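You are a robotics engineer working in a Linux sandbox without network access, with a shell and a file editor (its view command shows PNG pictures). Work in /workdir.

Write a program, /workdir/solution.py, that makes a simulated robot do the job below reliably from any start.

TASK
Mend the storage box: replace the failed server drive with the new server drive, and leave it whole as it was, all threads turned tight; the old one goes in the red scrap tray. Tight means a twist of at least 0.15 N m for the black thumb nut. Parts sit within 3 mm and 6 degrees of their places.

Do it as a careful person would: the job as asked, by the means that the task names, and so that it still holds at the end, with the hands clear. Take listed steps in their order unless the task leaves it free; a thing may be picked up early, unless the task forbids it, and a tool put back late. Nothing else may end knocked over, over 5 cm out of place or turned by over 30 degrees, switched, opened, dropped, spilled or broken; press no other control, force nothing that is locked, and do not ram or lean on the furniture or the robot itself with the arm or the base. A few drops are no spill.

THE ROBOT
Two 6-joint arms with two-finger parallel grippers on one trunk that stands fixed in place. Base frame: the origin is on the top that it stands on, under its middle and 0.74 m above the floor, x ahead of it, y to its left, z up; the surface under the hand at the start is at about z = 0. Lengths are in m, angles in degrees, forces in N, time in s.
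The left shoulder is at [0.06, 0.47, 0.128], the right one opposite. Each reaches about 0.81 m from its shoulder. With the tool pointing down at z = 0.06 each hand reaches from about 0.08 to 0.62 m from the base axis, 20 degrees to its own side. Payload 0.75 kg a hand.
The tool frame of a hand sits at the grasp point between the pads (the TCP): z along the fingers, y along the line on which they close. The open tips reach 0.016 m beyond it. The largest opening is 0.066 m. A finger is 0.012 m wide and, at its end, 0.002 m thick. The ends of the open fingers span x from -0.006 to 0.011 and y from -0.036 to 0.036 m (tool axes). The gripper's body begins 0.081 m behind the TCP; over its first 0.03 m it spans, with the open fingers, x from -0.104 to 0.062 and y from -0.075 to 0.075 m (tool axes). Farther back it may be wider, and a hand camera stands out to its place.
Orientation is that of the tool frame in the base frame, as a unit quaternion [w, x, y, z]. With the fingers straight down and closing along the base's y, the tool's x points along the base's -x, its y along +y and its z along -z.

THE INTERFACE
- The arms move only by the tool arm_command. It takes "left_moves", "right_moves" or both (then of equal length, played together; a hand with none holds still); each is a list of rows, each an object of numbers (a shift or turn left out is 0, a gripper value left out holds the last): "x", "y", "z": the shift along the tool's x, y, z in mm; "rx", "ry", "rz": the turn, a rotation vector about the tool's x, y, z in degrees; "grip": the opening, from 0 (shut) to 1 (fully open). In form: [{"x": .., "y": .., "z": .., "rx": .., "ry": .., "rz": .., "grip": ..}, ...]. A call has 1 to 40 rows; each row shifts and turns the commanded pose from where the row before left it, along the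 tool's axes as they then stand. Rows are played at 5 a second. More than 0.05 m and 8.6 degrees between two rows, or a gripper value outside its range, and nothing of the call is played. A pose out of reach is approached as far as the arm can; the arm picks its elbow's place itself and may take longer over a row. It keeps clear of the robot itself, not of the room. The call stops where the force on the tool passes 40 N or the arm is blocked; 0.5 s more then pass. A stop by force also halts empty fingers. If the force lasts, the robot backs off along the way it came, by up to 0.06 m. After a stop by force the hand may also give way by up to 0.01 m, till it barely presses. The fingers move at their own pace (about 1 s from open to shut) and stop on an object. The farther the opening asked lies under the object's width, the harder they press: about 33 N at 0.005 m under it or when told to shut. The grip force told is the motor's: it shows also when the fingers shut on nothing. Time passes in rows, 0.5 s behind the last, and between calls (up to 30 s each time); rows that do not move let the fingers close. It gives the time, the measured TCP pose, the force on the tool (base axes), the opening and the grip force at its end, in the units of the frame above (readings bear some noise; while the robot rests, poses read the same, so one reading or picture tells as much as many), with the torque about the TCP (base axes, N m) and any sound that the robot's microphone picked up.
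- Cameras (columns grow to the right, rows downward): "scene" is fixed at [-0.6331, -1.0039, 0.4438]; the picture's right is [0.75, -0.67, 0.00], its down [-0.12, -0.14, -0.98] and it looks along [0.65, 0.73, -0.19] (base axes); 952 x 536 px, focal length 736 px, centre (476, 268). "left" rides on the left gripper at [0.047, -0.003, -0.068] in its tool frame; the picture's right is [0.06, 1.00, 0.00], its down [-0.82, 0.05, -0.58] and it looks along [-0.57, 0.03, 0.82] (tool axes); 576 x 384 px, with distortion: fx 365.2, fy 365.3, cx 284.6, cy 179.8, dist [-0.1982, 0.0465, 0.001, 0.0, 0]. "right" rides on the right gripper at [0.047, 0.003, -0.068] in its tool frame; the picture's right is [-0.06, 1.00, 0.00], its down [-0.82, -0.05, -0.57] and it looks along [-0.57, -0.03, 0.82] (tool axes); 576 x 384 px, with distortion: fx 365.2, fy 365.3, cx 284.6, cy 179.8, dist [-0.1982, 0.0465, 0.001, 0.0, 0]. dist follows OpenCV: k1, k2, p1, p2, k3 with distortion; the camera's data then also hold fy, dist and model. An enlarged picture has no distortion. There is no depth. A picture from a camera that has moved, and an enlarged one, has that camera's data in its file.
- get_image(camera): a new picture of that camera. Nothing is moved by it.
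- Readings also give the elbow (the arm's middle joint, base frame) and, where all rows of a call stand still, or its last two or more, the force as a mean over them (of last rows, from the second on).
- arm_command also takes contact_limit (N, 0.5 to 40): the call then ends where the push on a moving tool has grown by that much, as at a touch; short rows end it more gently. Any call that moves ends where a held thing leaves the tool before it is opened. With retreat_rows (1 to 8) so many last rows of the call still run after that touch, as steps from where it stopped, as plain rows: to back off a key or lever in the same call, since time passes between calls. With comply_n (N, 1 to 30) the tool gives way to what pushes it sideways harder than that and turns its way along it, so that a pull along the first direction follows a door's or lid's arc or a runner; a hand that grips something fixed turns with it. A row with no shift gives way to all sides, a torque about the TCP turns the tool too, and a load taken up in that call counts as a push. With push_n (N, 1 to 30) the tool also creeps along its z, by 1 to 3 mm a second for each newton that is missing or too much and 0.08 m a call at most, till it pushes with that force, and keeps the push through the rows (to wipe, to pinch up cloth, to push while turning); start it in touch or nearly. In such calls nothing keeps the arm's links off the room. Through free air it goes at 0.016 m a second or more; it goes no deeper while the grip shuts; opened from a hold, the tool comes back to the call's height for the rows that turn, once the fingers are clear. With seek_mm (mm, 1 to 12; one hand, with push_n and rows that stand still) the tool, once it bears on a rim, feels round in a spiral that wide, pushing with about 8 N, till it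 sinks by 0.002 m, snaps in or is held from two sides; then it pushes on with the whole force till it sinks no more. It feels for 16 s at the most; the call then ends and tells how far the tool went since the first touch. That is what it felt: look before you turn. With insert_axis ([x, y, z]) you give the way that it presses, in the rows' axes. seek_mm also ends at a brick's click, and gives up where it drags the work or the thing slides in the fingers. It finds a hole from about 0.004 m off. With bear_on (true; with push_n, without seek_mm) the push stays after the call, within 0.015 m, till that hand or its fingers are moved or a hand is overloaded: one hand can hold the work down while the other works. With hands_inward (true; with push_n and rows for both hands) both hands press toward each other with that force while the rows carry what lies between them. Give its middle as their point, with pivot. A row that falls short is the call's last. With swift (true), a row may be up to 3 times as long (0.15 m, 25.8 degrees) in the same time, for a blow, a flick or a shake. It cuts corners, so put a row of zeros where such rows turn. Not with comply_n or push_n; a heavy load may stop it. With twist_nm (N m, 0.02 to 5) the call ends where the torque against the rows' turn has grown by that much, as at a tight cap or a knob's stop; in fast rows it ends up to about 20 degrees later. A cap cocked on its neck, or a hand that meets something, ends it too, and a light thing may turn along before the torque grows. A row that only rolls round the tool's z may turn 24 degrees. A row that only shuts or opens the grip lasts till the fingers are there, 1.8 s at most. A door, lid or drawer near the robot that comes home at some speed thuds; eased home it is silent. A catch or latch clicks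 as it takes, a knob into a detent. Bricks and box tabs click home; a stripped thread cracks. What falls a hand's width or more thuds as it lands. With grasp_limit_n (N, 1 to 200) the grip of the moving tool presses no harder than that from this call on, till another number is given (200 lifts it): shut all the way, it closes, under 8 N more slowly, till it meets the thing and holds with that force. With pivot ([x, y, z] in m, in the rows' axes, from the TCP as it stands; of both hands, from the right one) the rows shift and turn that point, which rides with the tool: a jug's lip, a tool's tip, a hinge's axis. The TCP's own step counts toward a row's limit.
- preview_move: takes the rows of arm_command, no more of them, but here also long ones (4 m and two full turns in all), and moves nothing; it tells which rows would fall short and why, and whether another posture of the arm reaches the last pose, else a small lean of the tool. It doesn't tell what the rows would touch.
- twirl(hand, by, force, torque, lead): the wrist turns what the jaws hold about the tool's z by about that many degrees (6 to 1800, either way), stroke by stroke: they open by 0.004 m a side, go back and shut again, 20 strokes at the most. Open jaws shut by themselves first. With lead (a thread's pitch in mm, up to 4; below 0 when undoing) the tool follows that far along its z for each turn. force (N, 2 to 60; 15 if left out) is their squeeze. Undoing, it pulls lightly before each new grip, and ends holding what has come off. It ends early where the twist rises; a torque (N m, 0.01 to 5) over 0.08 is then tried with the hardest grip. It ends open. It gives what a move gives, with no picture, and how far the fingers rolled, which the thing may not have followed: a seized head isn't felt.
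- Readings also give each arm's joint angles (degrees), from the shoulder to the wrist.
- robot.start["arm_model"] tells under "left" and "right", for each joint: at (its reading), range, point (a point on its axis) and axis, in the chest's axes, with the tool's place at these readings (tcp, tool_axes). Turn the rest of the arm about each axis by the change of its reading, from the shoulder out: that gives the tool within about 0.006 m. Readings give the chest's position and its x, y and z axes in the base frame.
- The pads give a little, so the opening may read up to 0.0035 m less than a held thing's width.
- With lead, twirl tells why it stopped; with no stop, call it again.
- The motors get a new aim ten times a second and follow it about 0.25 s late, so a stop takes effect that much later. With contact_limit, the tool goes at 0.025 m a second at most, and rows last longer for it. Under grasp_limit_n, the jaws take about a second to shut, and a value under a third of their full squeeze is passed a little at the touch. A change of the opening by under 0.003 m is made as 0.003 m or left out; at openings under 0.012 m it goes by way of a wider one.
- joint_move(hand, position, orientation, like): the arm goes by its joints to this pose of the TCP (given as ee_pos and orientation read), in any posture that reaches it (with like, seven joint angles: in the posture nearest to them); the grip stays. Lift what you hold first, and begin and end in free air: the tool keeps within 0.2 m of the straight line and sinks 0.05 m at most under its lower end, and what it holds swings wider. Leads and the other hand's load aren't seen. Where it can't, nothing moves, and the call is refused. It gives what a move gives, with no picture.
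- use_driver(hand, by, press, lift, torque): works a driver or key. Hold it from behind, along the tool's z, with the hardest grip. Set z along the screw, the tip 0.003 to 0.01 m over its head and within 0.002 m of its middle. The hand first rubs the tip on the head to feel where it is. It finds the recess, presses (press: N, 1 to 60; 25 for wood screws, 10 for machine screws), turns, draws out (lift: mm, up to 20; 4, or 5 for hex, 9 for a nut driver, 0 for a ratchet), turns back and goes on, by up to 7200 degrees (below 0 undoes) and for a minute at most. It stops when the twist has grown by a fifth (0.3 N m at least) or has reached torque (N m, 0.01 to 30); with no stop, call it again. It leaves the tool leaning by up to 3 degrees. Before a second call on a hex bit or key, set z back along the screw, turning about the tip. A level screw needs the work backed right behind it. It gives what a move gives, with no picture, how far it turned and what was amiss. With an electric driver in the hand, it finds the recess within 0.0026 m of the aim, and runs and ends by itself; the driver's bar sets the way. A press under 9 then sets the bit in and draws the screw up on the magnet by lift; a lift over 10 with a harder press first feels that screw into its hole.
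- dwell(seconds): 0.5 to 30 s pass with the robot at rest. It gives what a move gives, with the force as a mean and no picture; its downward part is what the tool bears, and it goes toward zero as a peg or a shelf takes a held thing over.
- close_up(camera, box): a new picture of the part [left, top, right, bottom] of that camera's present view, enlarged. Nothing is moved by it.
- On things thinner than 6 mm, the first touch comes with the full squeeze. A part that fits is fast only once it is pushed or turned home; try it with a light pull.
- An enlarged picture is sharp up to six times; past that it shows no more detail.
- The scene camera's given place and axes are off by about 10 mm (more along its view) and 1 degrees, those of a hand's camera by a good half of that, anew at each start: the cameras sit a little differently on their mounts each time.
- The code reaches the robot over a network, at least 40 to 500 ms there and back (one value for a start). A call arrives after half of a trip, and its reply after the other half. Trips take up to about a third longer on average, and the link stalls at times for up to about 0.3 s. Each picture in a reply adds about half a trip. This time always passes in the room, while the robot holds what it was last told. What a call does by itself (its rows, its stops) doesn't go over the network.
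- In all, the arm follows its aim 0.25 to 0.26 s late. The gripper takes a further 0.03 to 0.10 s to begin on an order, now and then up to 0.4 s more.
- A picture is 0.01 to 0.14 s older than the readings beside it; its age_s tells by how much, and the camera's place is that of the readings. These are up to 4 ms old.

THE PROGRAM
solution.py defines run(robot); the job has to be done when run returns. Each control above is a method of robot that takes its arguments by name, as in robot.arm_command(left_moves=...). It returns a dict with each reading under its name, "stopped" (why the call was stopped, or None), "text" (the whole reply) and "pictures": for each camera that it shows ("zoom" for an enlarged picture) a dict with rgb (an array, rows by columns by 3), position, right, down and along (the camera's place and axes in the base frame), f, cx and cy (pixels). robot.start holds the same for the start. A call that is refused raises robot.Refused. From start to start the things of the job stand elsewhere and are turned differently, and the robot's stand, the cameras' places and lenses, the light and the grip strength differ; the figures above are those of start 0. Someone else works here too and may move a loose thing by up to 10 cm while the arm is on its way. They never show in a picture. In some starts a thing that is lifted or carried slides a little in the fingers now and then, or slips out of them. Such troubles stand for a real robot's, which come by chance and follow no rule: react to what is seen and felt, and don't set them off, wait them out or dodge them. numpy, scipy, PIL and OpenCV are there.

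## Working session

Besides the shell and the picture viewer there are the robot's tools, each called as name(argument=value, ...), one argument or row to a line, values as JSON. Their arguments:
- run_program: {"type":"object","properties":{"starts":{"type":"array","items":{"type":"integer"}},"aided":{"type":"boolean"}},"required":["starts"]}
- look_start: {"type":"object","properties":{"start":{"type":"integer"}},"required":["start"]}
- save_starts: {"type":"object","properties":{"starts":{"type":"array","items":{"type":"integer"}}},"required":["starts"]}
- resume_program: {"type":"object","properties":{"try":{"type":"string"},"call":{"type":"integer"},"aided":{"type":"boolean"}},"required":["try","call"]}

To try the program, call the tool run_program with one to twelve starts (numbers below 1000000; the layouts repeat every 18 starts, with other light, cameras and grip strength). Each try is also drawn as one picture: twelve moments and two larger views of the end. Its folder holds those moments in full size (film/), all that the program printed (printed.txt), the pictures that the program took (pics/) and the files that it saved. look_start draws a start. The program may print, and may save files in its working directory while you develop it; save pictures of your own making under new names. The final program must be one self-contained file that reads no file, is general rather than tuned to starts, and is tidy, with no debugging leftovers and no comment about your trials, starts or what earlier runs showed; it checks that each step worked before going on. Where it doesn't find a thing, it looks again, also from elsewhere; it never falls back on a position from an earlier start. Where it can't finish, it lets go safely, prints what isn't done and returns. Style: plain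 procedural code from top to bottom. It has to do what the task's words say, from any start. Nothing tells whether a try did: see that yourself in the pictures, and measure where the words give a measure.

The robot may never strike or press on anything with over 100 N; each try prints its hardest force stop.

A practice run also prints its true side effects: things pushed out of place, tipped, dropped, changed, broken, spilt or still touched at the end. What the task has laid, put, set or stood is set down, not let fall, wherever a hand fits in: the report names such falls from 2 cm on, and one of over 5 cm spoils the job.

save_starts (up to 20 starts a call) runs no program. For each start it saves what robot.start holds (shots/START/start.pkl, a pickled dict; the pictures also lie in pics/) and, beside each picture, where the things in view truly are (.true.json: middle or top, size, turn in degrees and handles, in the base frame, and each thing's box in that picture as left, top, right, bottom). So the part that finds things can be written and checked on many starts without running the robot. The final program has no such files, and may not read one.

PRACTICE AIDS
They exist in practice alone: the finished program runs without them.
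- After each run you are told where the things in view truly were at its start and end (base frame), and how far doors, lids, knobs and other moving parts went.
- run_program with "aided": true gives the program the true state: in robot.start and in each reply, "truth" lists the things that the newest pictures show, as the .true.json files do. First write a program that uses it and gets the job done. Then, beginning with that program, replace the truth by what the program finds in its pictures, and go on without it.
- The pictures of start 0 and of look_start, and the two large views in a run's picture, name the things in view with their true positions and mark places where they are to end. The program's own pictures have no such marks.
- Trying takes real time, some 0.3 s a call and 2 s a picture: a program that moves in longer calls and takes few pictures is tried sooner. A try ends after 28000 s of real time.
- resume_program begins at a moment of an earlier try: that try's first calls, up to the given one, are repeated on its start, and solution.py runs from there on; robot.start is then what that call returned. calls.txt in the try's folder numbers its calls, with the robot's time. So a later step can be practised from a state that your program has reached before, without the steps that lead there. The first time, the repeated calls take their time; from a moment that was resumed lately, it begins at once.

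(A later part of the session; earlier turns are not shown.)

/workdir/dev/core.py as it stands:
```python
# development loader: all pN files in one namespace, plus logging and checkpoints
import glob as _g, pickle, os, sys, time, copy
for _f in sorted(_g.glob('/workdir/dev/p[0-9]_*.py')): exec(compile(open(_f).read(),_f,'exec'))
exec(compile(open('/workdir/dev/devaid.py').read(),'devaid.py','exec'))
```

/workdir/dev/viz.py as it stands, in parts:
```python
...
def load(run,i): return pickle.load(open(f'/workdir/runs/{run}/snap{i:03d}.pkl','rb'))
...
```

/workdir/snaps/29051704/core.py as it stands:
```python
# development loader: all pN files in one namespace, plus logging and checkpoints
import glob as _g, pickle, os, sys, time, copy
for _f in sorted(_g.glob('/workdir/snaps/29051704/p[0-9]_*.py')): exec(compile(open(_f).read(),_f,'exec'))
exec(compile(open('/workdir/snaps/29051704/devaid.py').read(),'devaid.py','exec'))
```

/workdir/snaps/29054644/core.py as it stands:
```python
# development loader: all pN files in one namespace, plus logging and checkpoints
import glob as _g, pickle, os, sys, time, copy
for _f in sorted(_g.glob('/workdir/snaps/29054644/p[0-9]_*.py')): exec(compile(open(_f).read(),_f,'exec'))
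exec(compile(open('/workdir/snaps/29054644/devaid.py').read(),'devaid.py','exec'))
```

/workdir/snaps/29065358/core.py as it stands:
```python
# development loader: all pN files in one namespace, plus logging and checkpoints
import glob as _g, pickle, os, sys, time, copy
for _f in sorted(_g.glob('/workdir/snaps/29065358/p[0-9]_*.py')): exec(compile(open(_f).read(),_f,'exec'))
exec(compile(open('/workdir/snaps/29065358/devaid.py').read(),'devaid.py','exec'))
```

```bash
cd /workdir; cat dev/p7_plan.py dev/p9_job.py; cat dev/devaid.py
```

```text
# ---------------------------------------------------------------- planning ways, views, grasps and free spots

def arm_frames(hand, q):
    """The poses of the tool and of the forearm's end."""
    T = forward(hand, q)
    return T, frame(T[:3, 3] - HAND * T[:3, 2], rot([0, 0, -SIDE[hand] * q[0]]) @ rot([0, q[1] + q[2], 0]))


def terrain(rim, without=(), arm=None):
    """The heights of all that stands on the table, and of an arm that is in the way, widened by a rim."""
    heights = S["heights"]
    for name in S["parts"]:
        if name not in without:
            heights = stamp(heights, MODEL[name], where(name))
    if arm:
        for solids, T in zip((GRIPPER, FOREARM_SHAPE), arm_frames(arm, inverse(arm, where(arm)))):
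            heights = stamp(heights, solids, T)
    return widened(heights, rim)


def under(heights, points):
    cells = np.clip(np.round((points[:, :2] - AREA[0]) / CELL).astype(int), 0, np.array(heights.shape[::-1]) - 1)
    return heights[cells[:, 1], cells[:, 0]]


def room(hand, q, heights, load=GRIPPER_POINTS):
    """By how much each point of the forearm, and each given point of the tool, clears the heights."""
    tool, forearm = arm_frames(hand, q)
    points = np.vstack([apply(tool, load), apply(forearm, FOREARM_POINTS)])
    return points[:, 2] - under(heights, points)


def lifted(hand, T, height):
    """The pose raised toward a height, as far as the arm reaches."""
    rises = np.arange(height - T[2, 3], 0, -0.005)
    return next((raised(T, rise) for rise in rises if margin(hand, raised(T, rise)) > 0), T)


def route(hand, goal, rim=0.02):
    """Four poses, from over the start to over the goal, through which the arm can swing freely; None if there are none."""
    heights = terrain(rim, riders(hand), OTHER[hand])
    load = np.vstack([GRIPPER_POINTS] + [apply(inv(where(hand)) @ where(n), lattice(MODEL[n], 0.025)) for n in riders(hand)])
    levels = np.arange(0.13 + load[:, 2].max(), 0.42, 0.02)
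    ends = [[inverse(hand, lifted(hand, T, height)) for T in (where(hand), goal)] for height in levels]
    rng, best = np.random.default_rng(0), (np.inf, 0, np.zeros((2, 3)), [], 0.0)
    for attempt in range(250):
        k, detours = attempt, best[2]
        if attempt >= len(levels):
            k = np.clip(best[1] + rng.integers(-1, 2), 0, len(levels) - 1)
            detours = detours + rng.normal(size=(2, 3)) * [0.03, 0.03, 20] * rng.random() * 2
        way = list(np.linspace(*ends[k], 4))
        for i, (x, y, turn) in enumerate(detours, 1):
            T = forward(hand, way[i])
            T = frame([x, y, max(levels[k] - T[2, 3], 0)]) @ T @ flat(0, 0, turn)
            way[i] = np.clip(inverse(hand, T), JOINT_LOW + 6, JOINT_HIGH - 6)
        free = np.array([room(hand, q, heights, load) for a, b in zip(way, way[1:]) for q in np.linspace(a, b, 10)])
        lack = np.maximum(0.02 - free, 0).sum()
        if lack < best[0]:
            best = (lack, k, detours, way, free.min())
        if lack == 0 or attempt > 40 and best[4] > 0:
            return [forward(hand, q) for q in best[3]]
    return route(hand, goal, 0.005) if rim > 0.005 else None


def travel(hand, goal, opening=None):
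    """Go up, over all that is in the way, and down to a pose in free air."""
    step = gap(goal, where(hand))
    if np.linalg.norm(step[:2]) < 15 and np.linalg.norm(step[3:]) < 10:
        return line(hand, goal, opening=opening)
    poses = route(hand, goal)
    if not poses:
        raise Trouble("the %s arm has no free way" % hand)
    if poses[0][2, 3] - where(hand)[2, 3] > 0.003:
        line(hand, poses[0])
    swing(hand, poses[1:], opening)
    if np.linalg.norm(gap(where(hand), goal)[:3]) > 10:
        line(hand, goal)
    if np.linalg.norm(gap(where(hand), goal)[:3]) > 25:
        raise Trouble("the %s arm falls short" % hand)


def upright(hand, place, turn):
    """The tool straight down at a place, with the wrist turned so far from its middle."""
    out = np.asarray(place) - shoulder(hand)
    return downward(place, np.degrees(np.arctan2(out[1], out[0])) + turn)


def rest_pose(hand):
    return upright(hand, [0.26, 0.46 * SIDE[hand], 0.32], 0)


def park(hand):
    if np.linalg.norm(gap(where(hand), rest_pose(hand))[:3]) > 30:
        travel(hand, rest_pose(hand), FULL_OPENING)


def viewpoints(hand, target, distance, leans):
    """The poses in free air from which a hand's camera looks at a point."""
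    heights, poses = terrain(0.04, arm=OTHER[hand]), []
    for yaw, lean, farther in itertools.product(range(0, 360, 20), leans, (0, 0.07)):
        T = downward(ORIGIN, yaw, lean)
        T[:3, 3] = target - apply(T @ S[hand]["mount"], np.array([0, -0.17, 1]) * (distance + farther))
        if margin(hand, T) > 3 and room(hand, inverse(hand, T), heights).min() > 0.03 and T[2, 3] > 0.15:
            poses.append(T)
    return poses


def edges_from(hand, T, name):
    """How many edge points of a part the hand's camera would show from a tool pose."""
    eye = inv(T @ S[hand]["mount"])
    return visible_edges(S[hand]["lens"], assembly(name), eye @ where(name), surroundings(hand, eye, name))[3].sum()


def holds(name, spare=False):
    """The ways to hold a part, as tool poses in its frame, each with its drawback; spare ones are for tight corners."""
    grip = GRIP[name]
    leans, shifts = ((0, 15, -15, 30, -30), (0, grip["aside"], -grip["aside"])) if spare else (grip["leans"], (0,))
    return [(downward([shift, 0, grip["height"] - PAD], turn, lean) @ frame([0, 0, -PAD]), abs(lean) / 4 + 100 * abs(shift))
            for shift in set(shifts) for lean in leans for turn in grip["turns"]]


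def obstacles(name, rim, extra=()):
    """What the gripper has to clear at a part: where that stands on the table, and where it sits in the box."""
    maps = [terrain(0, without) for without in ([name], [name, "chassis"] + riders("chassis"))]
    maps = [widened(stamp(heights, extra, where("tray")), rim) for heights in maps]
    return [np.where(heights > 0.002, heights, -1) for heights in maps]


def ease(hand, name, pose, hold, maps, lift=0.05):
    """How easily a hand holds a part at a pose and lifts it from there, up to 15; at 0 it only just can."""
    T, in_box = pose @ hold, pose[2, 3] > 0.012
    reach = min(margin(hand, T), margin(hand, raised(T, GRIP[name]["lift"] if in_box else lift)), 15)
    return reach if reach < 0 else min(reach, 1000 * room(hand, inverse(hand, T), maps[int(in_box)], OPEN_POINTS[name]).min())


def distances(taken):
    return cv2.distanceTransform((~taken).astype(np.uint8), cv2.DIST_L2, 5) * CELL


def bare_places(hand, name):
    """The places on the table that a hand reaches, the roomiest first, and a map of how much bare table is round each."""
    heights, places = terrain(0, [name]), level(0, 0.02).reshape(-1, 3)
    space, clear = distances(heights > 0), distances(heights > 0.06)
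    reach = np.linalg.norm(places[:, :2] - shoulder(hand)[:2], axis=1)
    worth = np.minimum(under(clear, places), 0.2) + np.minimum(under(space, places), 0.14) / 2
    worth -= np.linalg.norm(places - where("chassis")[:3, 3], axis=1) / 20 + np.maximum(np.abs(reach - 0.39) - 0.08, 0)
    good = (reach > 0.26) & (reach < 0.56) & (places[:, 0] > 0.05) & (under(space, places) > 0.025)
    return places[good][np.argsort(-worth[good])], space


def choose_grasp(name, pose, goals=()):
    """The best hand and hold for taking a part from a pose to one of the goals, with that goal; None if there is none."""
    elbow_room = {hand: np.log(1 + len(bare_places(hand, name)[0])) * (name in ON_RODS) for hand in SIDE}
    for rim, spare in ((0.015, False), (0.01, False), (0.01, True), (0.005, False), (0.005, True)):
        maps, best = obstacles(name, rim), (-np.inf, None)
        for hand, (hold, drawback) in itertools.product(SIDE, holds(name, spare and not goals and pose[2, 3] < 0.012)):
            start = ease(hand, name, pose, hold, maps)
            for goal in (goals or [pose]) if start > 1 and (hand, name, S["parts"][name]["owner"]) not in S["barred"] else ():
                least = min(start, ease(hand, name, goal, hold, maps))
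                worth = least - drawback - np.linalg.norm(pose[:3, 3] - shoulder(hand)) + 3 * elbow_room[hand]
                if least > 1 and worth > best[0]:
                    best = (worth, (hand, hold, goal))
        if best[1]:
            return best[1]
    return None


def free_spot(hand, name, goals=()):
    """A pose on the bare table for a held part; with goals, one from which a hand can take it to one of them."""
    hold, corners = inv(where(name)) @ where(hand), lattice(MODEL[name], 0.02)
    places, space = bare_places(hand, name)
    barred = []
    for rim, least in ((0.05, 10), (0.035, 6), (0.02, 2)):
        maps = obstacles(name, 0.01 + rim / 2, FULL_TRAY)
        near = obstacles(name, 0.01)
        onward = [(taker, way) for taker in SIDE for way, _ in holds(name)
                  if any(ease(taker, name, goal, way, near) > least for goal in goals)]
        for place, yaw in itertools.product(places[under(space, places) > rim], range(0, 360, 30)):
            pose = flat(*place[:2], yaw)
            if (under(space, apply(pose, corners)).min() > rim and ease(hand, name, pose, hold, maps, 0.12) > least
                    and (not goals or any(ease(taker, name, pose, way, maps, 0.12) > least for taker, way in onward))
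                    and all(np.linalg.norm(gap(pose, tried) / [80, 80, 80, 45, 45, 45]) > 1 for tried in barred)):
                if route(hand, raised(pose, 0.04) @ hold):
                    return pose
                barred.append(pose)
                if len(barred) % 5 == 0:
                    break
    raise Trouble("there is no free spot for the " + name)


def apart(points, solids, T):
    """The least distance between points and the solids at T."""
    local = apply(inv(T), points)
    return min(np.linalg.norm(local - np.clip(local, *bounds(solid)), axis=1).min() for solid in solids)


def run_up(T):
    """The poses through which a leaning tool comes in over the pose T."""
    return [raised(T, 0.015) @ frame([0, 0, -back]) for back in (0.12, 0.06, 0)]


def pressing_pose(hand):
    """Where a hand's shut fingertips best hold the box down, on a sound drive or an end wall, while the other hand pulls."""
    shut, pulled = lattice(gripper(0), 0.015), S["seat"]["old drive"][0, 3]
    maps = [terrain(0.01, arm=OTHER[hand])] + [terrain(0.005)] * 2
    tool, forearm = arm_frames(OTHER[hand], inverse(OTHER[hand], where(OTHER[hand])))
    busy = [(gripper(0.015), tool), (gripper(0.015), raised(tool, 0.035)), (FOREARM_SHAPE, forearm)]
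    ledges = [(SEAT[bay][0, 3], 0.116, 0.016, (45, 60), range(0, 360, 15)) for bay in BAYS if bay in S["parts"]]
    ledges += [(0.108 * s, 0.0705, 0.006, (60, 70), range(90 * s + 30, 90 * s + 151, 15)) for s in BOTH]
    best = (0, None)
    for (x, z, tip, leans, yaws), y in itertools.product(ledges, (-0.024, 0, 0.024)):
        leverage = min(min((0.18 + s * x) / (0.11 + s * pulled) for s in BOTH), (0.085 - abs(y)) / 0.052, 1.25)
        for yaw, lean, turn in itertools.product(yaws, leans, range(0, 360, 90)):
            T = where("chassis") @ downward([x, y, z], yaw, lean) @ flat(0, 0, turn) @ frame([-0.003, 0, -tip])
            way = run_up(T)
            reach = margin(hand, T) > 2 and min(margin(hand, pose) for pose in way)
            if reach > 2 and all(room(hand, inverse(hand, pose), heights, shut).min() > 0 for pose, heights in zip(way, maps)):
                own = [apply(pose, shut) for pose in way] + [apply(arm_frames(hand, inverse(hand, T))[1], FOREARM_POINTS)]
                free = min(apart(np.vstack(own), solids, pose) for solids, pose in busy)
                worth = 40 * leverage + 500 * min(free, 0.03) + min(reach, 12) / 2
                if free > 0.006 and worth > best[0]:
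                    best = (worth, T)
                    trace('press', 'lev %.2f free %.3f reach %.0f yaw %d lean %d turn %d x %d y %d' % (leverage, free, reach, yaw, lean, turn, x * 1000, y * 1000))
    return best[1]


def get_ready():
    """Raise the hands, and learn how each camera sees its own fingers."""
    for hand in SIDE:
        line(hand, raised(where(hand), max(0.32 - where(hand)[2, 3], 0.005)))
        swing(hand, [rest_pose(hand)])
        for opening in (0.03, FULL_OPENING):
            set_grip(hand, opening)
            pic = picture(hand)
            see_fingers(pic)
        if pic["rgb"].mean((0, 1)).max() < 15:
            raise Trouble("the %s camera shows nothing" % hand)
        S[hand]["lens"] = dict(pic, hidden=finger_mask(pic, pic["eye"] @ where(hand), FULL_OPENING))
        S[hand]["black"] = np.median(pic["rgb"][S[hand]["lens"]["hidden"] > 0], 0).astype(np.float32)


def find_things():
    """Find the box, the tray and the new drive, and map what else stands on the table."""
    put("chassis", flat(9, 9, -90), FIXED)
    for name in ("hood",) + NUTS:
        put(name, SEAT[name], SEATED, "chassis")
    pics, missing = [], {"chassis": 0, "tray": 0, "new drive": 0.004}
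    for shift in (0, 0.04, -0.04):
        pics += survey(shift)
        missing = {name: foot for name, foot in missing.items() if not identify(name, pics, (foot,))}
        if not missing:
            break
    else:
        raise Trouble("can't find: " + ", ".join(missing))
    put("holder", raised(where("new drive"), -0.004), FIXED)
    S["heights"] = survey_heights(pics, {"chassis": 0.04, "tray": 0.02, "holder": 0.03})
    for hand in nearer_hands("new drive") * 2:
        label = dark_share("new drive", -1, pics) - dark_share("new drive", 1, pics)
        if abs(label) > 0.25:
            break
        pics += look_at(hand, "new drive", pics, 20)
    put("new drive", where("new drive") @ flat(0, 0, 180 * (label < 0)), [3, 3, 0.5, 0.5, 0.5, 2])
    close = []
    for hand in ["left"] * 3 + ["right"] * 3:
        for pic in look_at(hand, "chassis", close):
            see(pic, "chassis", 0.7)
            close.append(pic)


def uncover(*names):
    for name in names:
        put(name, SEAT[name], SEATED, "chassis")


def free_hands():
    """Set down whatever a hand still holds, and draw both hands back."""
    for hand in sorted(SIDE, key=lambda hand: len(riders(hand))):
        for name in riders(hand):
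            lay_aside(hand, name)
        if S[hand]["width"] < 0.06:
            set_grip(hand, S[hand]["width"] + 0.008)
        park(hand)


STEPS = [("getting ready", get_ready), ("finding the things", find_things),
         ("undoing the left nut", unscrew, "left nut"), ("undoing the right nut", unscrew, "right nut"),
         ("taking off the hood", take_off, "hood"), ("", uncover, "bridge", "bar", *BAYS),
         ("taking off the fan bridge", take_off, "bridge"), ("taking off the clamp bar", take_off, "bar"),
         ("finding the failed drive", find_failed_drive), ("scrapping the failed drive", scrap_old_drive),
         ("fitting the new drive", fit_new_drive), ("putting on the clamp bar", put_on, "bar"),
         ("putting on the fan bridge", put_on, "bridge"), ("putting on the hood", put_on, "hood"),
         ("tightening the left nut", screw_on, "left nut"), ("tightening the right nut", screw_on, "right nut"),
         ("drawing back the hands", free_hands)]


def attempt(step, *args):
    """Do a step, starting it over with free hands after a trouble; tells whether it got done."""
    for again in range(4):
        try:
            if again:
                free_hands()
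            step(*args)
            return True
        except (Trouble, S["robot"].Refused) as trouble:
            print("Trouble:", trouble)
    return False


def run(robot):
    begin(robot)
    for k, (title, step, *args) in enumerate(STEPS):
        if not attempt(step, *args):
            attempt(free_hands)
            print("Not done:", ", ".join(title for title, *_ in STEPS[k:] if title))
            return
    print("The box is mended.")
np.set_printoptions(precision=1,suppress=True,linewidth=200)
import traceback
DEV=dict(n=0,calls=0,truth={},base='',time=0,depth=0,live=False)
def trace(*a):
    if DEV['live']:
        with open('trace.txt','a') as f: print(' '*DEV['depth']+'',*a,file=f)
    else: print(*a)
class Spy:
    def __init__(s,r): s.r=r; s.start=r.start; s.Refused=r.Refused; note_truth(r.start); DEV['live']=True
    def __getattr__(s,k):
        f=getattr(s.r,k)
        def g(**kw):
            r=f(**kw); DEV['calls']+=1; note_truth(r)
            if 'time' in r:
                DEV['time']=r['time']
                extra=r['text'].split('chest axes')[1].split('\n',1)[1:]
                if r.get('stopped'): trace('[%d STOPPED] %s'%(DEV['calls'],r['stopped']))
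                if extra and 'mean' not in extra[0][:40] and 'head pan' not in extra[0][:40] or extra and 'heard' in extra[0]: trace('[%d %s] %s'%(DEV['calls'],k,extra[0].replace('\n',' | ')[:330]))
            return r
        return g
def note_truth(r):
    if r.get('truth'): DEV['truth']=r['truth']
HEAVY=('robot','reply','heights')
def state(full=False):
    st={k:v for k,v in S.items() if k not in(('robot','reply') if full else HEAVY)}
    for h in SIDE:
        if h in st and not full: st[h]={k:v for k,v in st[h].items() if k!='lens'}
        elif h in st and 'lens' in st[h]: st[h]=dict(st[h],lens={k:v for k,v in st[h]['lens'].items() if k not in('channels','colours','fits')})
    return copy.deepcopy(st)
def checkpoint(tag):
    take_reply(S['robot'].dwell(seconds=0.5))
    pickle.dump((state(True),dict(DEV)),open('ck_%d.pkl'%DEV['calls'],'wb')); trace('CHECKPOINT',tag,'call',DEV['calls'],'time',DEV['time'])
def restore(robot,run,call):
    st,dv=pickle.load(open('/workdir/runs/%s/ck_%d.pkl'%(run,call),'rb')); S.clear(); S.update(st); DEV.update(dv); DEV['n']=0; DEV['calls']=call; DEV['depth']=0
    if robot is not None: S['robot']=Spy(robot); take_reply(robot.start)
    else: DEV['live']=False
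_picture=picture
def picture(hand,box=None):
    pic=_picture(hand,box); DEV['n']+=1; pic['n']=DEV['n']
    p={k:v for k,v in pic.items() if k not in('rgb','hidden','colours','channels')}; p['png']=cv2.imencode('.png',pic['rgb'])[1]
    pickle.dump((p,state(),DEV['truth']),open('pic%03d.pkl'%DEV['n'],'wb')); return pic
def loadpic(run,n,keep_state=False):
    p,st,tr=pickle.load(open('/workdir/runs/%s/pic%03d.pkl'%(run,n),'rb')); p['rgb']=cv2.imdecode(p.pop('png'),1)
    if not keep_state: S.clear(); S.update(st); DEV['truth']=tr
    p['hidden']=finger_mask(p,inv(where(p['hand']+' camera'))@where(p['hand']),st[p['hand']]['width']); return p
_match=match
def match(*a):
    DEV['last']=f=_match(*a); return f
_measure=measure
def measure(pic,name,edges_at,centre,least):
    T=inv(where(pic['hand']+' camera'))@where(name); r=_measure(pic,name,edges_at,centre,least); f=DEV['last']
    if f is None: trace('pic',pic.get('n'),name,'no edges')
    else:
        trace('pic',pic.get('n'),pic['hand'][0],name,'%.2f n%d'%(f['score'],f['count']),offset(T,f['pose'],centre),'' if r else 'REJECTED')
        pic.setdefault('fits',{})[name]=f
        if DEV['live']: cv2.imwrite('fit%03d.jpg'%pic['n'],overlay(pic)[:,:,::-1])
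    return r
def overlay(pic,sc=1,g=1):
    im=cv2.resize((255*(pic['rgb']/255.)**g).astype(np.uint8),None,fx=sc,fy=sc,interpolation=cv2.INTER_CUBIC)
    for f in pic.get('fits',{}).values():
        for u,ok in zip(f['pixels'],f['good']):
            cv2.circle(im,tuple(int(a) for a in np.round(((u+.5)*sc-.5)*4)),3,(0,255,0) if ok else (255,0,255),-1,cv2.LINE_AA,2)
    return im
def truth(name):
    return [t for t in DEV['truth'] if name in t['name'] and 'centre' in t]
def spread(name):
    k=S['block'][name]; return np.sqrt(S['P'][k,k])
def brief(a):
    if isinstance(a,np.ndarray) and a.shape==(4,4): return '(%.0f %.0f %.0f y%.0f t%.0f)'%(*a[:3,3]*1000,heading(a),np.degrees(np.arccos(min(1,abs(a[2,2])))))
    if isinstance(a,(str,bool,int,np.bool_)) or a is None: return str(a)
    if isinstance(a,float): return '%.4g'%a
    if isinstance(a,tuple) and len(a)<4: return ' '.join(map(brief,a))
    if isinstance(a,np.ndarray) and a.size<7: return str(a)
    return '.'
def logged(name,after=None):
    f=globals()[name]
    def g(*a,**k):
        if not DEV['live']: return f(*a,**k)
        if not after: trace('>',name,*map(brief,a),'#%d'%DEV['calls'])
        DEV['depth']+=1
        try: r=f(*a,**k)
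        finally: DEV['depth']-=1
        if after: trace('=',name,*[brief(x) for x in a[:2]],'->',brief(r),after(*a),'#%d'%DEV['calls'])
        return r
    globals()[name]=g
def feel(h): return 'F%s w%.1f'%(np.array(S['reply'][h+'_contact_force']),S[h]['width']*1000)
for _n in 'locate pick unplug hold_down set_down fetch watch reach_for let_go confirm_seat identify survey free_hands start_nut'.split(): logged(_n)
logged('travel',lambda h,T,*a:str(gap(where(h),T)[:3])+' '+feel(h))
logged('line',lambda h,T,*a:str(gap(where(h),T)[:3])+' '+feel(h))
logged('settle',lambda h,G,*a:str(gap(where(h),G())))
logged('feel_about',lambda h,T,*a:str(gap(where(h),T))+' '+feel(h))
logged('comes_off',lambda h:feel(h))
logged('close_on',lambda h,n:feel(h))
logged('choose_grasp',lambda *a:'')
logged('free_spot',lambda *a:'')
logged('check_hold',lambda n,*a:'off seat '+str(off_seat(n)) if n in S['seat'] else '')
def save_ck(): pickle.dump((state(True),dict(DEV)),open('ck_%d.pkl'%DEV['calls'],'wb'))
def wrap_step(k,title,step):
    def g(*args):
        trace('==== STEP',k,title,'#%d t%.0f'%(DEV['calls'],DEV['time'])); DEV['step']=k
        try: step(*args)
        except (Trouble,S['robot'].Refused) as e:
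            print('step',k,'#%d'%DEV['calls'],end=' '); trace('TROUBLE',e); compare('trouble'); save_ck(); raise
        if title: compare('step'); save_ck(); trace('CHECKPOINT call',DEV['calls'])
    return g
STEPS=[(t,wrap_step(k,t,f),*a) for k,(t,f,*a) in enumerate(STEPS)]
job=run
def run_steps(first=0,last=99):
    for title,step,*args in STEPS[first:last]:
        if not attempt(step,*args): return print('gave up',title)

TRUE={'chassis':('chassis',.0785),'hood':('hood',.056),'bridge':('bridge',.009),'bar':('clamp bar',.007),'tray':('tray',.0175),'old drive':('failed',.05),'new drive':('new server',.05),'left nut':('thumb',.0075),'right nut':('thumb',.0075)}
def compare(tag):
    r=S['robot'].get_image(camera='scene'); cv2.imwrite('scene%04d_%s.jpg'%(DEV['calls'],tag),r['pictures']['scene']['rgb'][:,:,::-1]); out=[]
    for n,(key,z) in TRUE.items():
        if n in S['parts'] and truth(key):
            c=apply(where(n),[0,0,z]); t=min(truth(key),key=lambda t:np.linalg.norm(t['centre']-c)); d=(c-t['centre'])*1000
            out.append('%s%s%s'%(n,np.round(d).astype(int),' TILT%d'%t['tilt'] if t['tilt']>3 else '')+(' at %s'%t['centre'] if np.abs(d).max()>14 else ''))
    trace('TRUTH',tag,' '.join(out))
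def nuts_true(tag):
    S['robot'].get_image(camera='scene')
    print(tag,[(t['name'][-8:],t['centre'],t.get('turn'),t.get('yaw'),t['tilt']) for t in truth('thumb')+truth('hood')])
def exp_nuts(robot):
    begin(Spy(robot)); run_steps(0,2); nuts_true('start'); print(truth('thumb')[0])
    for n in NUTS: attempt(screw_on,n); nuts_true('tightened original '+n)
    for n in NUTS: attempt(unscrew,n)
    for n in NUTS[::-1]: attempt(screw_on,n); nuts_true('refitted '+n)
    for n in NUTS:
        h=reach_for_nut(n,0); grip_nut(h,n,0); r=[]
        for k in range(14): r.append(round(float(turn_nut(h,n,-10,2)),2))
        print('undo',n,r); set_grip(h,0.04); line(h,raised(where(h),0.04),8); nuts_true('undone')
    free_hands()
```

```bash
cd /workdir; cat dev/t_ends.py dev/t_sum.py dev/snap.sh dev/build.py; ls runs | tail -30; df -h /workdir | tail -1
```

```text
# per-direction scores of logged (accepted) matches
from core import *
import core,re,collections
from multiprocessing import Pool
def one(run):
    out=[]; seen=set(); ctx=''
    for l in open('/workdir/runs/%s/trace.txt'%run):
        m=re.match(r'\s*> (\w+)',l)
        if m: ctx=m.group(1)
        m=re.match(r'\s*pic (\d+) [lr] (.*?) (\d\.\d\d) n',l)
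        if not m or 'REJ' in l or m.group(2) in SIDE or ctx in('identify','survey'): continue
        n,name=int(m.group(1)),m.group(2)
        if (n,name) in seen or n<35 or 'nut' in name and n%3: continue
        seen.add((n,name)); p=loadpic(run,n); core.trace=lambda *a:0
        if name not in S['parts']: continue
        held=S['parts'][name]['owner'] in SIDE
        give(name,p['hand'],2) if held else loosen(name,[1,1,.3,.1,.1,.5])
        f=see(p,name,0.4)
        if f: out.append((name.split()[-1]+('/held' if held else '/'+ctx),f['ends'],f['score'],run[-2:],n))
    return out
if __name__=='__main__':
    with Pool(2) as P: R=sum(P.map(one,sys.argv[1:]),[])
    D=collections.defaultdict(list)
    for r in R: D[r[0]].append(r[1:])
    for k in sorted(D):
        v=sorted(D[k]); print('%-22s n%3d med %.2f  low:'%(k,len(v),v[len(v)//2][0]),' '.join('%.2f(%.2f %s:%d)'%x for x in v[:4]))
# summary of runs: troubles, stops, wiggles, twists, worst truth errors
import sys,re,glob
for d in sorted(sum([glob.glob('/workdir/runs/%s*'%a) for a in sys.argv[1:]],[])):
    try: L=open(d+'/trace.txt').read().split('\n')
    except Exception: continue
    out=[]; st=None; feels={}; tw={}; push=[]; stops=[]; rej=0
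    for l in L:
        m=re.search(r'==== STEP (\d+)',l)
        if m: st=int(m.group(1))
        if 'feel_about' in l: feels[st]=feels.get(st,0)+1
        if re.match(r'\s*twist',l): a=l.split(); tw.setdefault(st,[]).append('%s:%s:%s'%(a[3],a[4],a[6]))
        if re.match(r'\s*push',l): push.append(l.split()[1])
        if 'STOPPED' in l and 'changed by as much' not in l: stops.append('s%d %s'%(st,re.sub(r'stopped in row|; the comm.*','',l.strip())[:90]))
        if 'TROUBLE' in l: out.append('s%d %s'%(st,l.strip()[8:70]))
    print(d.split('/')[-1],'feels',{k:v for k,v in feels.items() if v>1 or k>13},'push',push[-1:],'tw',[' '.join(v[-3:]) for v in tw.values()])
    for s in stops+out: print('     ',s)
#!/bin/bash
# freezes the dev code and points solution.py at it; $1 = extra python line(s) put into run()
D=/workdir/snaps/$(date +%d%H%M%S); mkdir -p $D; cp /workdir/dev/p[0-9]_*.py /workdir/dev/devaid.py $D/
sed "s#/workdir/dev/#$D/#g" /workdir/dev/core.py > $D/core.py
cat > /workdir/solution.py <<EOT
import sys; sys.path.insert(0,'$D')
from core import *
import core
def run(robot):
    ${1:-job(Spy(robot))}
EOT
echo $D
import glob,re,sys
s=''.join(open(f).read() for f in sorted(glob.glob('/workdir/dev/p[0-9]_*.py')))
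s=''.join(l for l in s.splitlines(True) if not re.match(r'\s*trace\(',l))
s=re.sub(r'\n{4,}','\n\n\n',s)
open(sys.argv[1] if len(sys.argv)>1 else '/workdir/solution.py','w').write(s); print(len(s.splitlines()),'lines')
034_start0
035_start0
036_start10
036_start3
036_start6
036_start7
036_start8
036_start9
037_start11
037_start12
037_start13
037_start14
037_start15
037_start16
037_start17
037_start20
037_start6
037_start9
038_start0
039_start11
039_start12
039_start15
039_start16
039_start20
039_start9
040_start9
041_start54
041_start55
042_start54
042_start55
/dev/vda        252G  7.3G   74G   9% /
```

```bash
cd /workdir/dev; export OMP_NUM_THREADS=1 OPENBLAS_NUM_THREADS=1; time python3 t_ends.py 042_start54 042_start55 039_start9 039_start12 2>&1 | tail -50
```

```text
bar/confirm_seat       n  8 med 1.00  low: 0.62(0.86 54:168) 0.91(0.80 t9:120) 1.00(1.00 12:126) 1.00(1.00 12:125)
bar/held               n 36 med 1.00  low: 0.61(0.82 t9:118) 0.75(0.85 54:162) 0.75(0.89 54:164) 0.78(0.89 54:166)
bar/let_go             n  4 med 1.00  low: 1.00(1.00 54:133) 1.00(1.00 12:83) 1.00(1.00 55:84) 1.00(1.00 t9:86)
bar/locate             n  4 med 1.00  low: 1.00(1.00 54:156) 1.00(1.00 12:114) 1.00(1.00 55:113) 1.00(1.00 t9:108)
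bar/reach_for          n 24 med 1.00  low: 1.00(0.99 54:130) 1.00(1.00 55:80) 1.00(1.00 t9:83) 1.00(1.00 12:116)
bridge/confirm_seat    n  8 med 0.83  low: 0.69(0.80 t9:132) 0.71(0.85 54:205) 0.81(0.86 t9:133) 0.81(0.87 55:137)
bridge/held            n 35 med 0.77  low: 0.67(0.84 54:203) 0.67(0.84 54:201) 0.67(0.84 54:199) 0.67(0.87 55:76)
bridge/let_go          n  3 med 0.79  low: 0.72(0.88 t9:78) 0.79(0.86 55:77) 0.81(0.93 12:76)
bridge/locate          n  3 med 0.74  low: 0.66(0.72 55:126) 0.74(0.75 t9:121) 0.86(0.90 12:127)
bridge/reach_for       n 24 med 0.74  low: 0.61(0.80 t9:74) 0.65(0.86 t9:123) 0.65(0.75 t9:75) 0.66(0.82 54:99)
chassis/confirm_seat   n 39 med 0.83  low: 0.16(0.61 54:219) 0.66(0.76 12:126) 0.69(0.76 12:139) 0.70(0.65 t9:120)
chassis/let_go         n  5 med 0.56  low: 0.49(0.77 55:85) 0.52(0.72 54:135) 0.56(0.73 t9:87) 0.75(0.78 54:134)
chassis/locate         n 21 med 0.82  low: 0.54(0.73 t9:89) 0.60(0.79 55:87) 0.67(0.74 t9:80) 0.71(0.81 54:127)
chassis/reach_for      n201 med 0.83  low: 0.45(0.69 54:56) 0.47(0.72 54:55) 0.52(0.72 54:53) 0.54(0.72 54:52)
chassis/unplug         n  4 med 0.90  low: 0.88(0.89 54:141) 0.88(0.90 t9:93) 0.90(0.93 12:90) 0.91(0.90 55:91)
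chassis/watch          n 69 med 0.76  low: 0.52(0.72 12:148) 0.59(0.77 54:166) 0.61(0.78 54:162) 0.61(0.69 55:147)
drive/confirm_seat     n  8 med 0.83  low: 0.55(0.83 t9:107) 0.66(0.88 t9:106) 0.66(0.93 54:154) 0.81(0.88 12:113)
drive/held             n 34 med 0.82  low: 0.72(0.77 55:110) 0.75(0.78 t9:105) 0.75(0.76 12:111) 0.76(0.88 54:141)
drive/let_go           n  6 med 0.88  low: 0.63(0.92 t9:96) 0.65(0.96 12:100) 0.87(0.99 12:92) 0.88(0.96 54:144)
drive/locate           n  6 med 0.92  low: 0.84(0.84 t9:97) 0.84(0.85 12:93) 0.92(0.97 12:101) 0.92(0.96 54:145)
drive/reach_for        n 30 med 0.85  low: 0.63(0.93 t9:98) 0.63(0.91 t9:90) 0.65(0.97 12:94) 0.66(0.93 54:146)
hood/confirm_seat      n  8 med 1.00  low: 0.67(0.87 54:219) 0.97(0.98 54:218) 0.98(0.99 12:152) 1.00(0.93 t9:146)
hood/held              n 36 med 0.99  low: 0.16(0.81 54:68) 0.56(0.61 54:212) 0.56(0.59 54:216) 0.56(0.59 54:214)
hood/let_go            n  3 med 1.00  low: 1.00(1.00 55:69) 1.00(1.00 t9:69) 1.00(1.00 54:69)
hood/locate            n  4 med 1.00  low: 0.92(0.93 t9:134) 0.97(0.97 55:139) 1.00(1.00 12:140) 1.00(1.00 54:207)
hood/reach_for         n 24 med 1.00  low: 0.80(0.85 54:66) 0.86(0.91 54:65) 0.92(0.97 55:142) 0.96(0.98 t9:137)
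nut/confirm_seat       n  3 med 0.85  low: 0.69(0.81 54:276) 0.85(0.88 12:180) 0.93(0.95 t9:174)
nut/held               n  5 med 0.89  low: 0.79(0.84 55:174) 0.88(0.92 t9:165) 0.89(0.92 54:267) 0.93(0.94 12:171)
nut/let_go             n  4 med 0.97  low: 0.78(0.83 54:48) 0.90(0.93 t9:48) 0.97(0.97 55:48) 0.97(0.99 12:48)
nut/locate             n  3 med 0.80  low: 0.74(0.84 12:153) 0.80(0.84 t9:147) 0.91(0.95 55:168)
nut/reach_for          n 62 med 0.83  low: 0.47(0.61 54:54) 0.58(0.70 54:252) 0.58(0.77 54:57) 0.61(0.78 t9:45)
tray/locate            n  4 med 0.80  low: 0.70(0.81 t9:88) 0.79(0.89 12:85) 0.80(0.89 54:136) 0.82(0.88 55:86)
tray/reach_for         n  2 med 0.82  low: 0.78(0.78 12:98) 0.82(0.90 55:99)
tray/unplug            n  2 med 0.84  low: 0.78(0.77 54:142) 0.84(0.92 t9:94)
real	0m54.115s
user	1m38.547s
sys	0m2.278s
```

```bash
cd /workdir; ls shots | tr '\n' ' '; ls runs | grep -E "start2$"; python3 - <<'E'
import cv2,numpy as np,glob
for s in (2,0,1,20):
    for c in ('scene','left','right'):
        f=glob.glob('/workdir/shots/%d/pics/*%s.png'%(s,c))
        if not f: continue
        im=cv2.imread(f[0]).astype(np.float32); g=cv2.GaussianBlur(im,(0,0),3)
        print(s,c,im.mean((0,1)).round(1),im.std().round(1),np.ptp(g.mean(2)).round(1),g.mean(2).std().round(2))
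ims=[cv2.imread(glob.glob('/workdir/shots/2/pics/*%s.png'%c)[0]).astype(np.float32) for c in ('scene','left','right')]
out=[]
for im in ims:
    g=cv2.GaussianBlur(im,(0,0),2); g=(g-np.percentile(g,1))/(np.percentile(g,99.9)-np.percentile(g,1))*255
    out.append(cv2.resize(np.clip(g,0,255).astype(np.uint8),(500,320)))
cv2.imwrite('/workdir/pics/a.png',np.hstack(out))
E
```

```text
0 1 10 11 12 13 14 15 16 17 18 19 2 20 21 22 23 24 25 26 27 28 29 3 30 31 32 33 34 35 38 4 5 56 6 7 8 9 006_start2
007_start2
2 scene [21.5 21.3 20.9] 1.7 3.5 0.45
2 left [20.7 20.7 20.3] 1.1 4.4 0.72
2 right [23.5 23.1 22.7] 2.1 66.4 1.3
0 scene [157.6 163.8 149. ] 58.4 193.0 52.89
0 left [136.9 150.4 130.5] 62.9 209.0 60.89
0 right [142.2 154.1 138.4] 74.4 223.2 69.75
1 scene [147.5 156.1 148.6] 62.1 202.8 57.14
1 left [102.1 114.1  93.3] 48.4 171.7 45.81
1 right [ 95.4 105.4  92.7] 49.8 174.5 46.69
20 scene [133.1 141.9 132.6] 55.4 187.2 50.48
20 left [115.  126.1 103.7] 54.0 174.8 51.63
20 right [115.1 127.6 115.3] 61.3 204.1 57.2
```

View /workdir/pics/a.png

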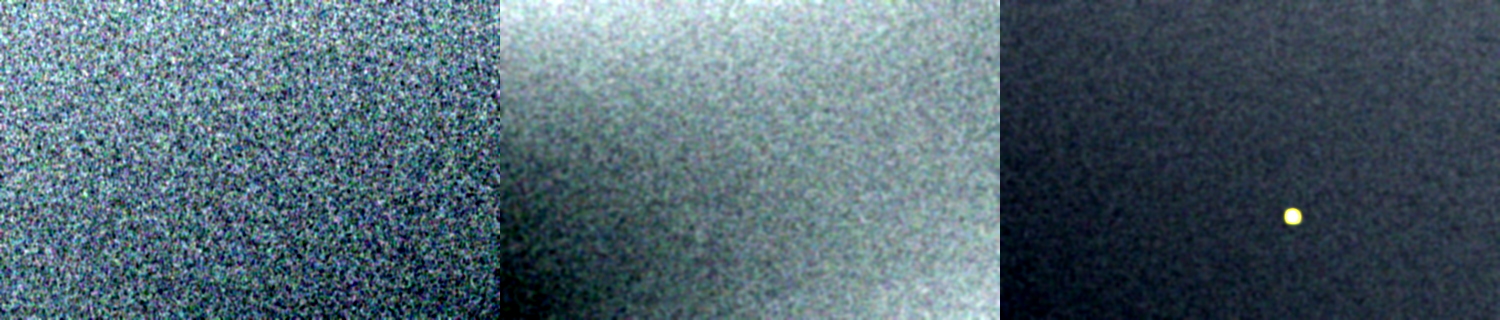

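```bash
cd /workdir; ls shots/2 shots/2/pics; python3 - <<'E'
import json,glob,cv2,numpy as np
for c in ('right','left','scene'):
    f=glob.glob('/workdir/shots/2/pics/*%s.true.json'%c)[0]; d=json.load(open(f))
    d=d if isinstance(d,list) else d.get('things',d)
    print(c,[(t['name'],t.get('box')) for t in d][:30])
im=cv2.imread(glob.glob('/workdir/shots/2/pics/*right.png')[0]); g=cv2.GaussianBlur(im.astype(np.float32).mean(2),(0,0),1)
y,x=np.unravel_index(g.argmax(),g.shape); print(x,y,im[y,x]); print(im[y-4:y+5,x-4:x+5,2])
E
cat runs/007_start2/printed.txt | head -20; ls runs/007_start2 runs/007_start2/pics | head -40
```

```text
shots/2:
pics
start.pkl

shots/2/pics:
000_left.json
000_left.png
000_left.true.json
000_right.json
000_right.png
000_right.true.json
000_scene.json
000_scene.png
000_scene.true.json
right [('storage box chassis', [451, -41, 497, 12]), ('storage box hood', [477, -37, 594, 39]), ('new server drive', None), ('black thumb nut', None), ('black thumb nut', [537, -29, 570, -16]), ('leaflet', [176, 89, 517, 388])]
left [('storage box chassis', None), ('storage box hood', None), ('new server drive', None), ('black thumb nut', None), ('black thumb nut', None), ('leaflet', None)]
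scene [('storage box chassis', [443, 346, 581, 408]), ('storage box hood', [443, 293, 585, 376]), ('new server drive', [635, 353, 656, 415]), ('black thumb nut', [453, 304, 468, 318]), ('black thumb nut', [557, 297, 572, 310]), ('leaflet', [541, 173, 751, 372])]
337 259 [ 70 173 180]
[[ 73  83  95 106 117 112  97  69  46]
 [ 84  98 111 124 134 129 113  80  53]
 [ 94 113 128 142 153 146 133  94  61]
 [107 126 143 158 167 155 147 106  67]
 [115 135 154 170 180 166 159 114  71]
 [116 136 154 169 179 161 152 111  72]
 [108 129 144 156 164 145 133  96  66]
 [ 98 114 129 135 140 120 100  72  55]
 [ 86  97 109 105  99  82  69  55  46]]
0 0.0 [21, 20, 21] taken
1 3.5 [21, 22, 21] taken
2 8.6 [21, 21, 21] taken
3 15.8 [21, 22, 22] taken
4 27.9 [21, 21, 20] taken
5 60.0 [21, 21, 23] taken
21.673636730806326
19.883471076871142
runs/007_start2:
calls.txt
film.png
printed.txt
snap000.pkl
snap001.pkl
snap002.pkl
solution.pyls: cannot access 'runs/007_start2/pics': No such file or directory
```

```bash
cd /workdir; python3 - <<'E'
import json,glob,cv2,numpy as np
c2=json.load(open('/workdir/shots/2/pics/000_right.json')); print(c2)
x,y=(337-c2['cx'])/c2['f'],(259-c2['cy'])/c2['f']
d=np.array(c2['right'])*x+np.array(c2['down'])*y+np.array(c2['along']); p=np.array(c2['position'])
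for z in (0.25,0.2,0.15,0.1,0.05,0): print(z,(p+d*(z-p[2])/d[2]).round(3))
for s in (2,20):
  for t in json.load(open('/workdir/shots/%d/pics/000_scene.true.json'%s)): print(s,t['name'],t.get('centre'),t.get('size'),t.get('turn'))
out=[]
for cam in ('right','scene'):
    c=json.load(open('/workdir/shots/20/pics/000_%s.json'%cam)); im=cv2.imread('/workdir/shots/20/pics/000_%s.png'%cam)
    for z in np.arange(0,0.3,0.02):
        q=p+d*(z-p[2])/d[2]-c['position']; u=(int(c['cx']+c['f']*(q@c['right'])/(q@c['along'])),int(c['cy']+c['f']*(q@c['down'])/(q@c['along'])))
        cv2.circle(im,u,3,(255,0,255),1)
    out.append(cv2.resize(im,(int(im.shape[1]*536/im.shape[0]),536)))
cv2.imwrite('/workdir/pics/a.png',np.hstack(out))
E
```

```text
{'position': [0.2486, -0.3996, 0.4339], 'right': [0.0591, 0.9982, -0.0066], 'down': [0.8248, -0.0452, 0.5636], 'along': [0.5623, -0.0387, -0.826], 'f': 365.2, 'cx': 284.6, 'cy': 179.8, 'fy': 365.3, 'dist': [-0.1982, 0.0465, 0.001, 0.0, 0], 'model': 'radial', 'age_s': 0.044}
0.25 [ 0.444 -0.375  0.25 ]
0.2 [ 0.497 -0.368  0.2  ]
0.15 [ 0.551 -0.361  0.15 ]
0.1 [ 0.604 -0.355  0.1  ]
0.05 [ 0.657 -0.348  0.05 ]
0 [ 0.71  -0.341  0.   ]Traceback (most recent call last):
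  File "<stdin>", line 7, in <module>
TypeError: string indices must be integers, not 'str'
```

View /workdir/pics/a.png

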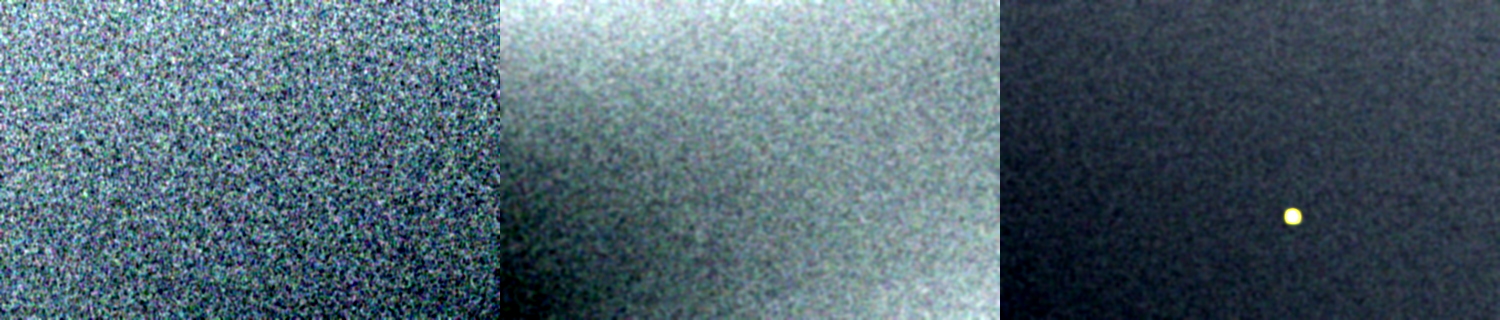

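```bash
cd /workdir; python3 - <<'E'
import json,glob,cv2,numpy as np
c2=json.load(open('/workdir/shots/2/pics/000_right.json'))
x,y=(337-c2['cx'])/c2['f'],(259-c2['cy'])/c2['f']
d=np.array(c2['right'])*x+np.array(c2['down'])*y+np.array(c2['along']); p=np.array(c2['position'])
for s in (2,20):
  for t in json.load(open('/workdir/shots/%d/pics/000_scene.true.json'%s))['things']: print(s,t['name'],t.get('centre'),t.get('size'),t.get('turn'))
out=[]
for cam in ('right','scene'):
    c=json.load(open('/workdir/shots/20/pics/000_%s.json'%cam)); im=cv2.imread('/workdir/shots/20/pics/000_%s.png'%cam)
    for z in np.arange(0,0.3,0.02):
        q=p+d*(z-p[2])/d[2]-c['position']; u=(int(c['cx']+c['f']*(q@c['right'])/(q@c['along'])),int(c['cy']+c['f']*(q@c['down'])/(q@c['along'])))
        cv2.circle(im,u,3,(255,0,255),1)
    out.append(cv2.resize(im,(int(im.shape[1]*536/im.shape[0]),536)))
cv2.imwrite('/workdir/pics/a.png',np.hstack(out))
E
```

```text
2 storage box chassis [0.211, -0.114, 0.079] [0.22, 0.104, 0.157] None
2 storage box hood [0.211, -0.114, 0.125] [0.22, 0.104, 0.112] None
2 new server drive [0.208, -0.345, 0.054] [0.015, 0.07, 0.1] None
2 black thumb nut [0.163, -0.038, 0.158] [0.024, 0.024, 0.015] None
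2 black thumb nut [0.259, -0.19, 0.158] [0.024, 0.024, 0.015] None
2 leaflet [0.574, -0.297, 0.133] [0.42, 0.193, 0.265] None
20 storage box chassis [0.211, -0.114, 0.079] [0.22, 0.104, 0.157] None
20 storage box hood [0.211, -0.114, 0.125] [0.22, 0.104, 0.112] None
20 new server drive [0.208, -0.345, 0.054] [0.015, 0.07, 0.1] None
20 black thumb nut [0.163, -0.038, 0.158] [0.024, 0.024, 0.015] None
20 black thumb nut [0.259, -0.19, 0.158] [0.024, 0.024, 0.015] None
20 scrap tray None [0.13, 0.16] None
20 leaflet [0.574, -0.297, 0.133] [0.42, 0.193, 0.265] None
```

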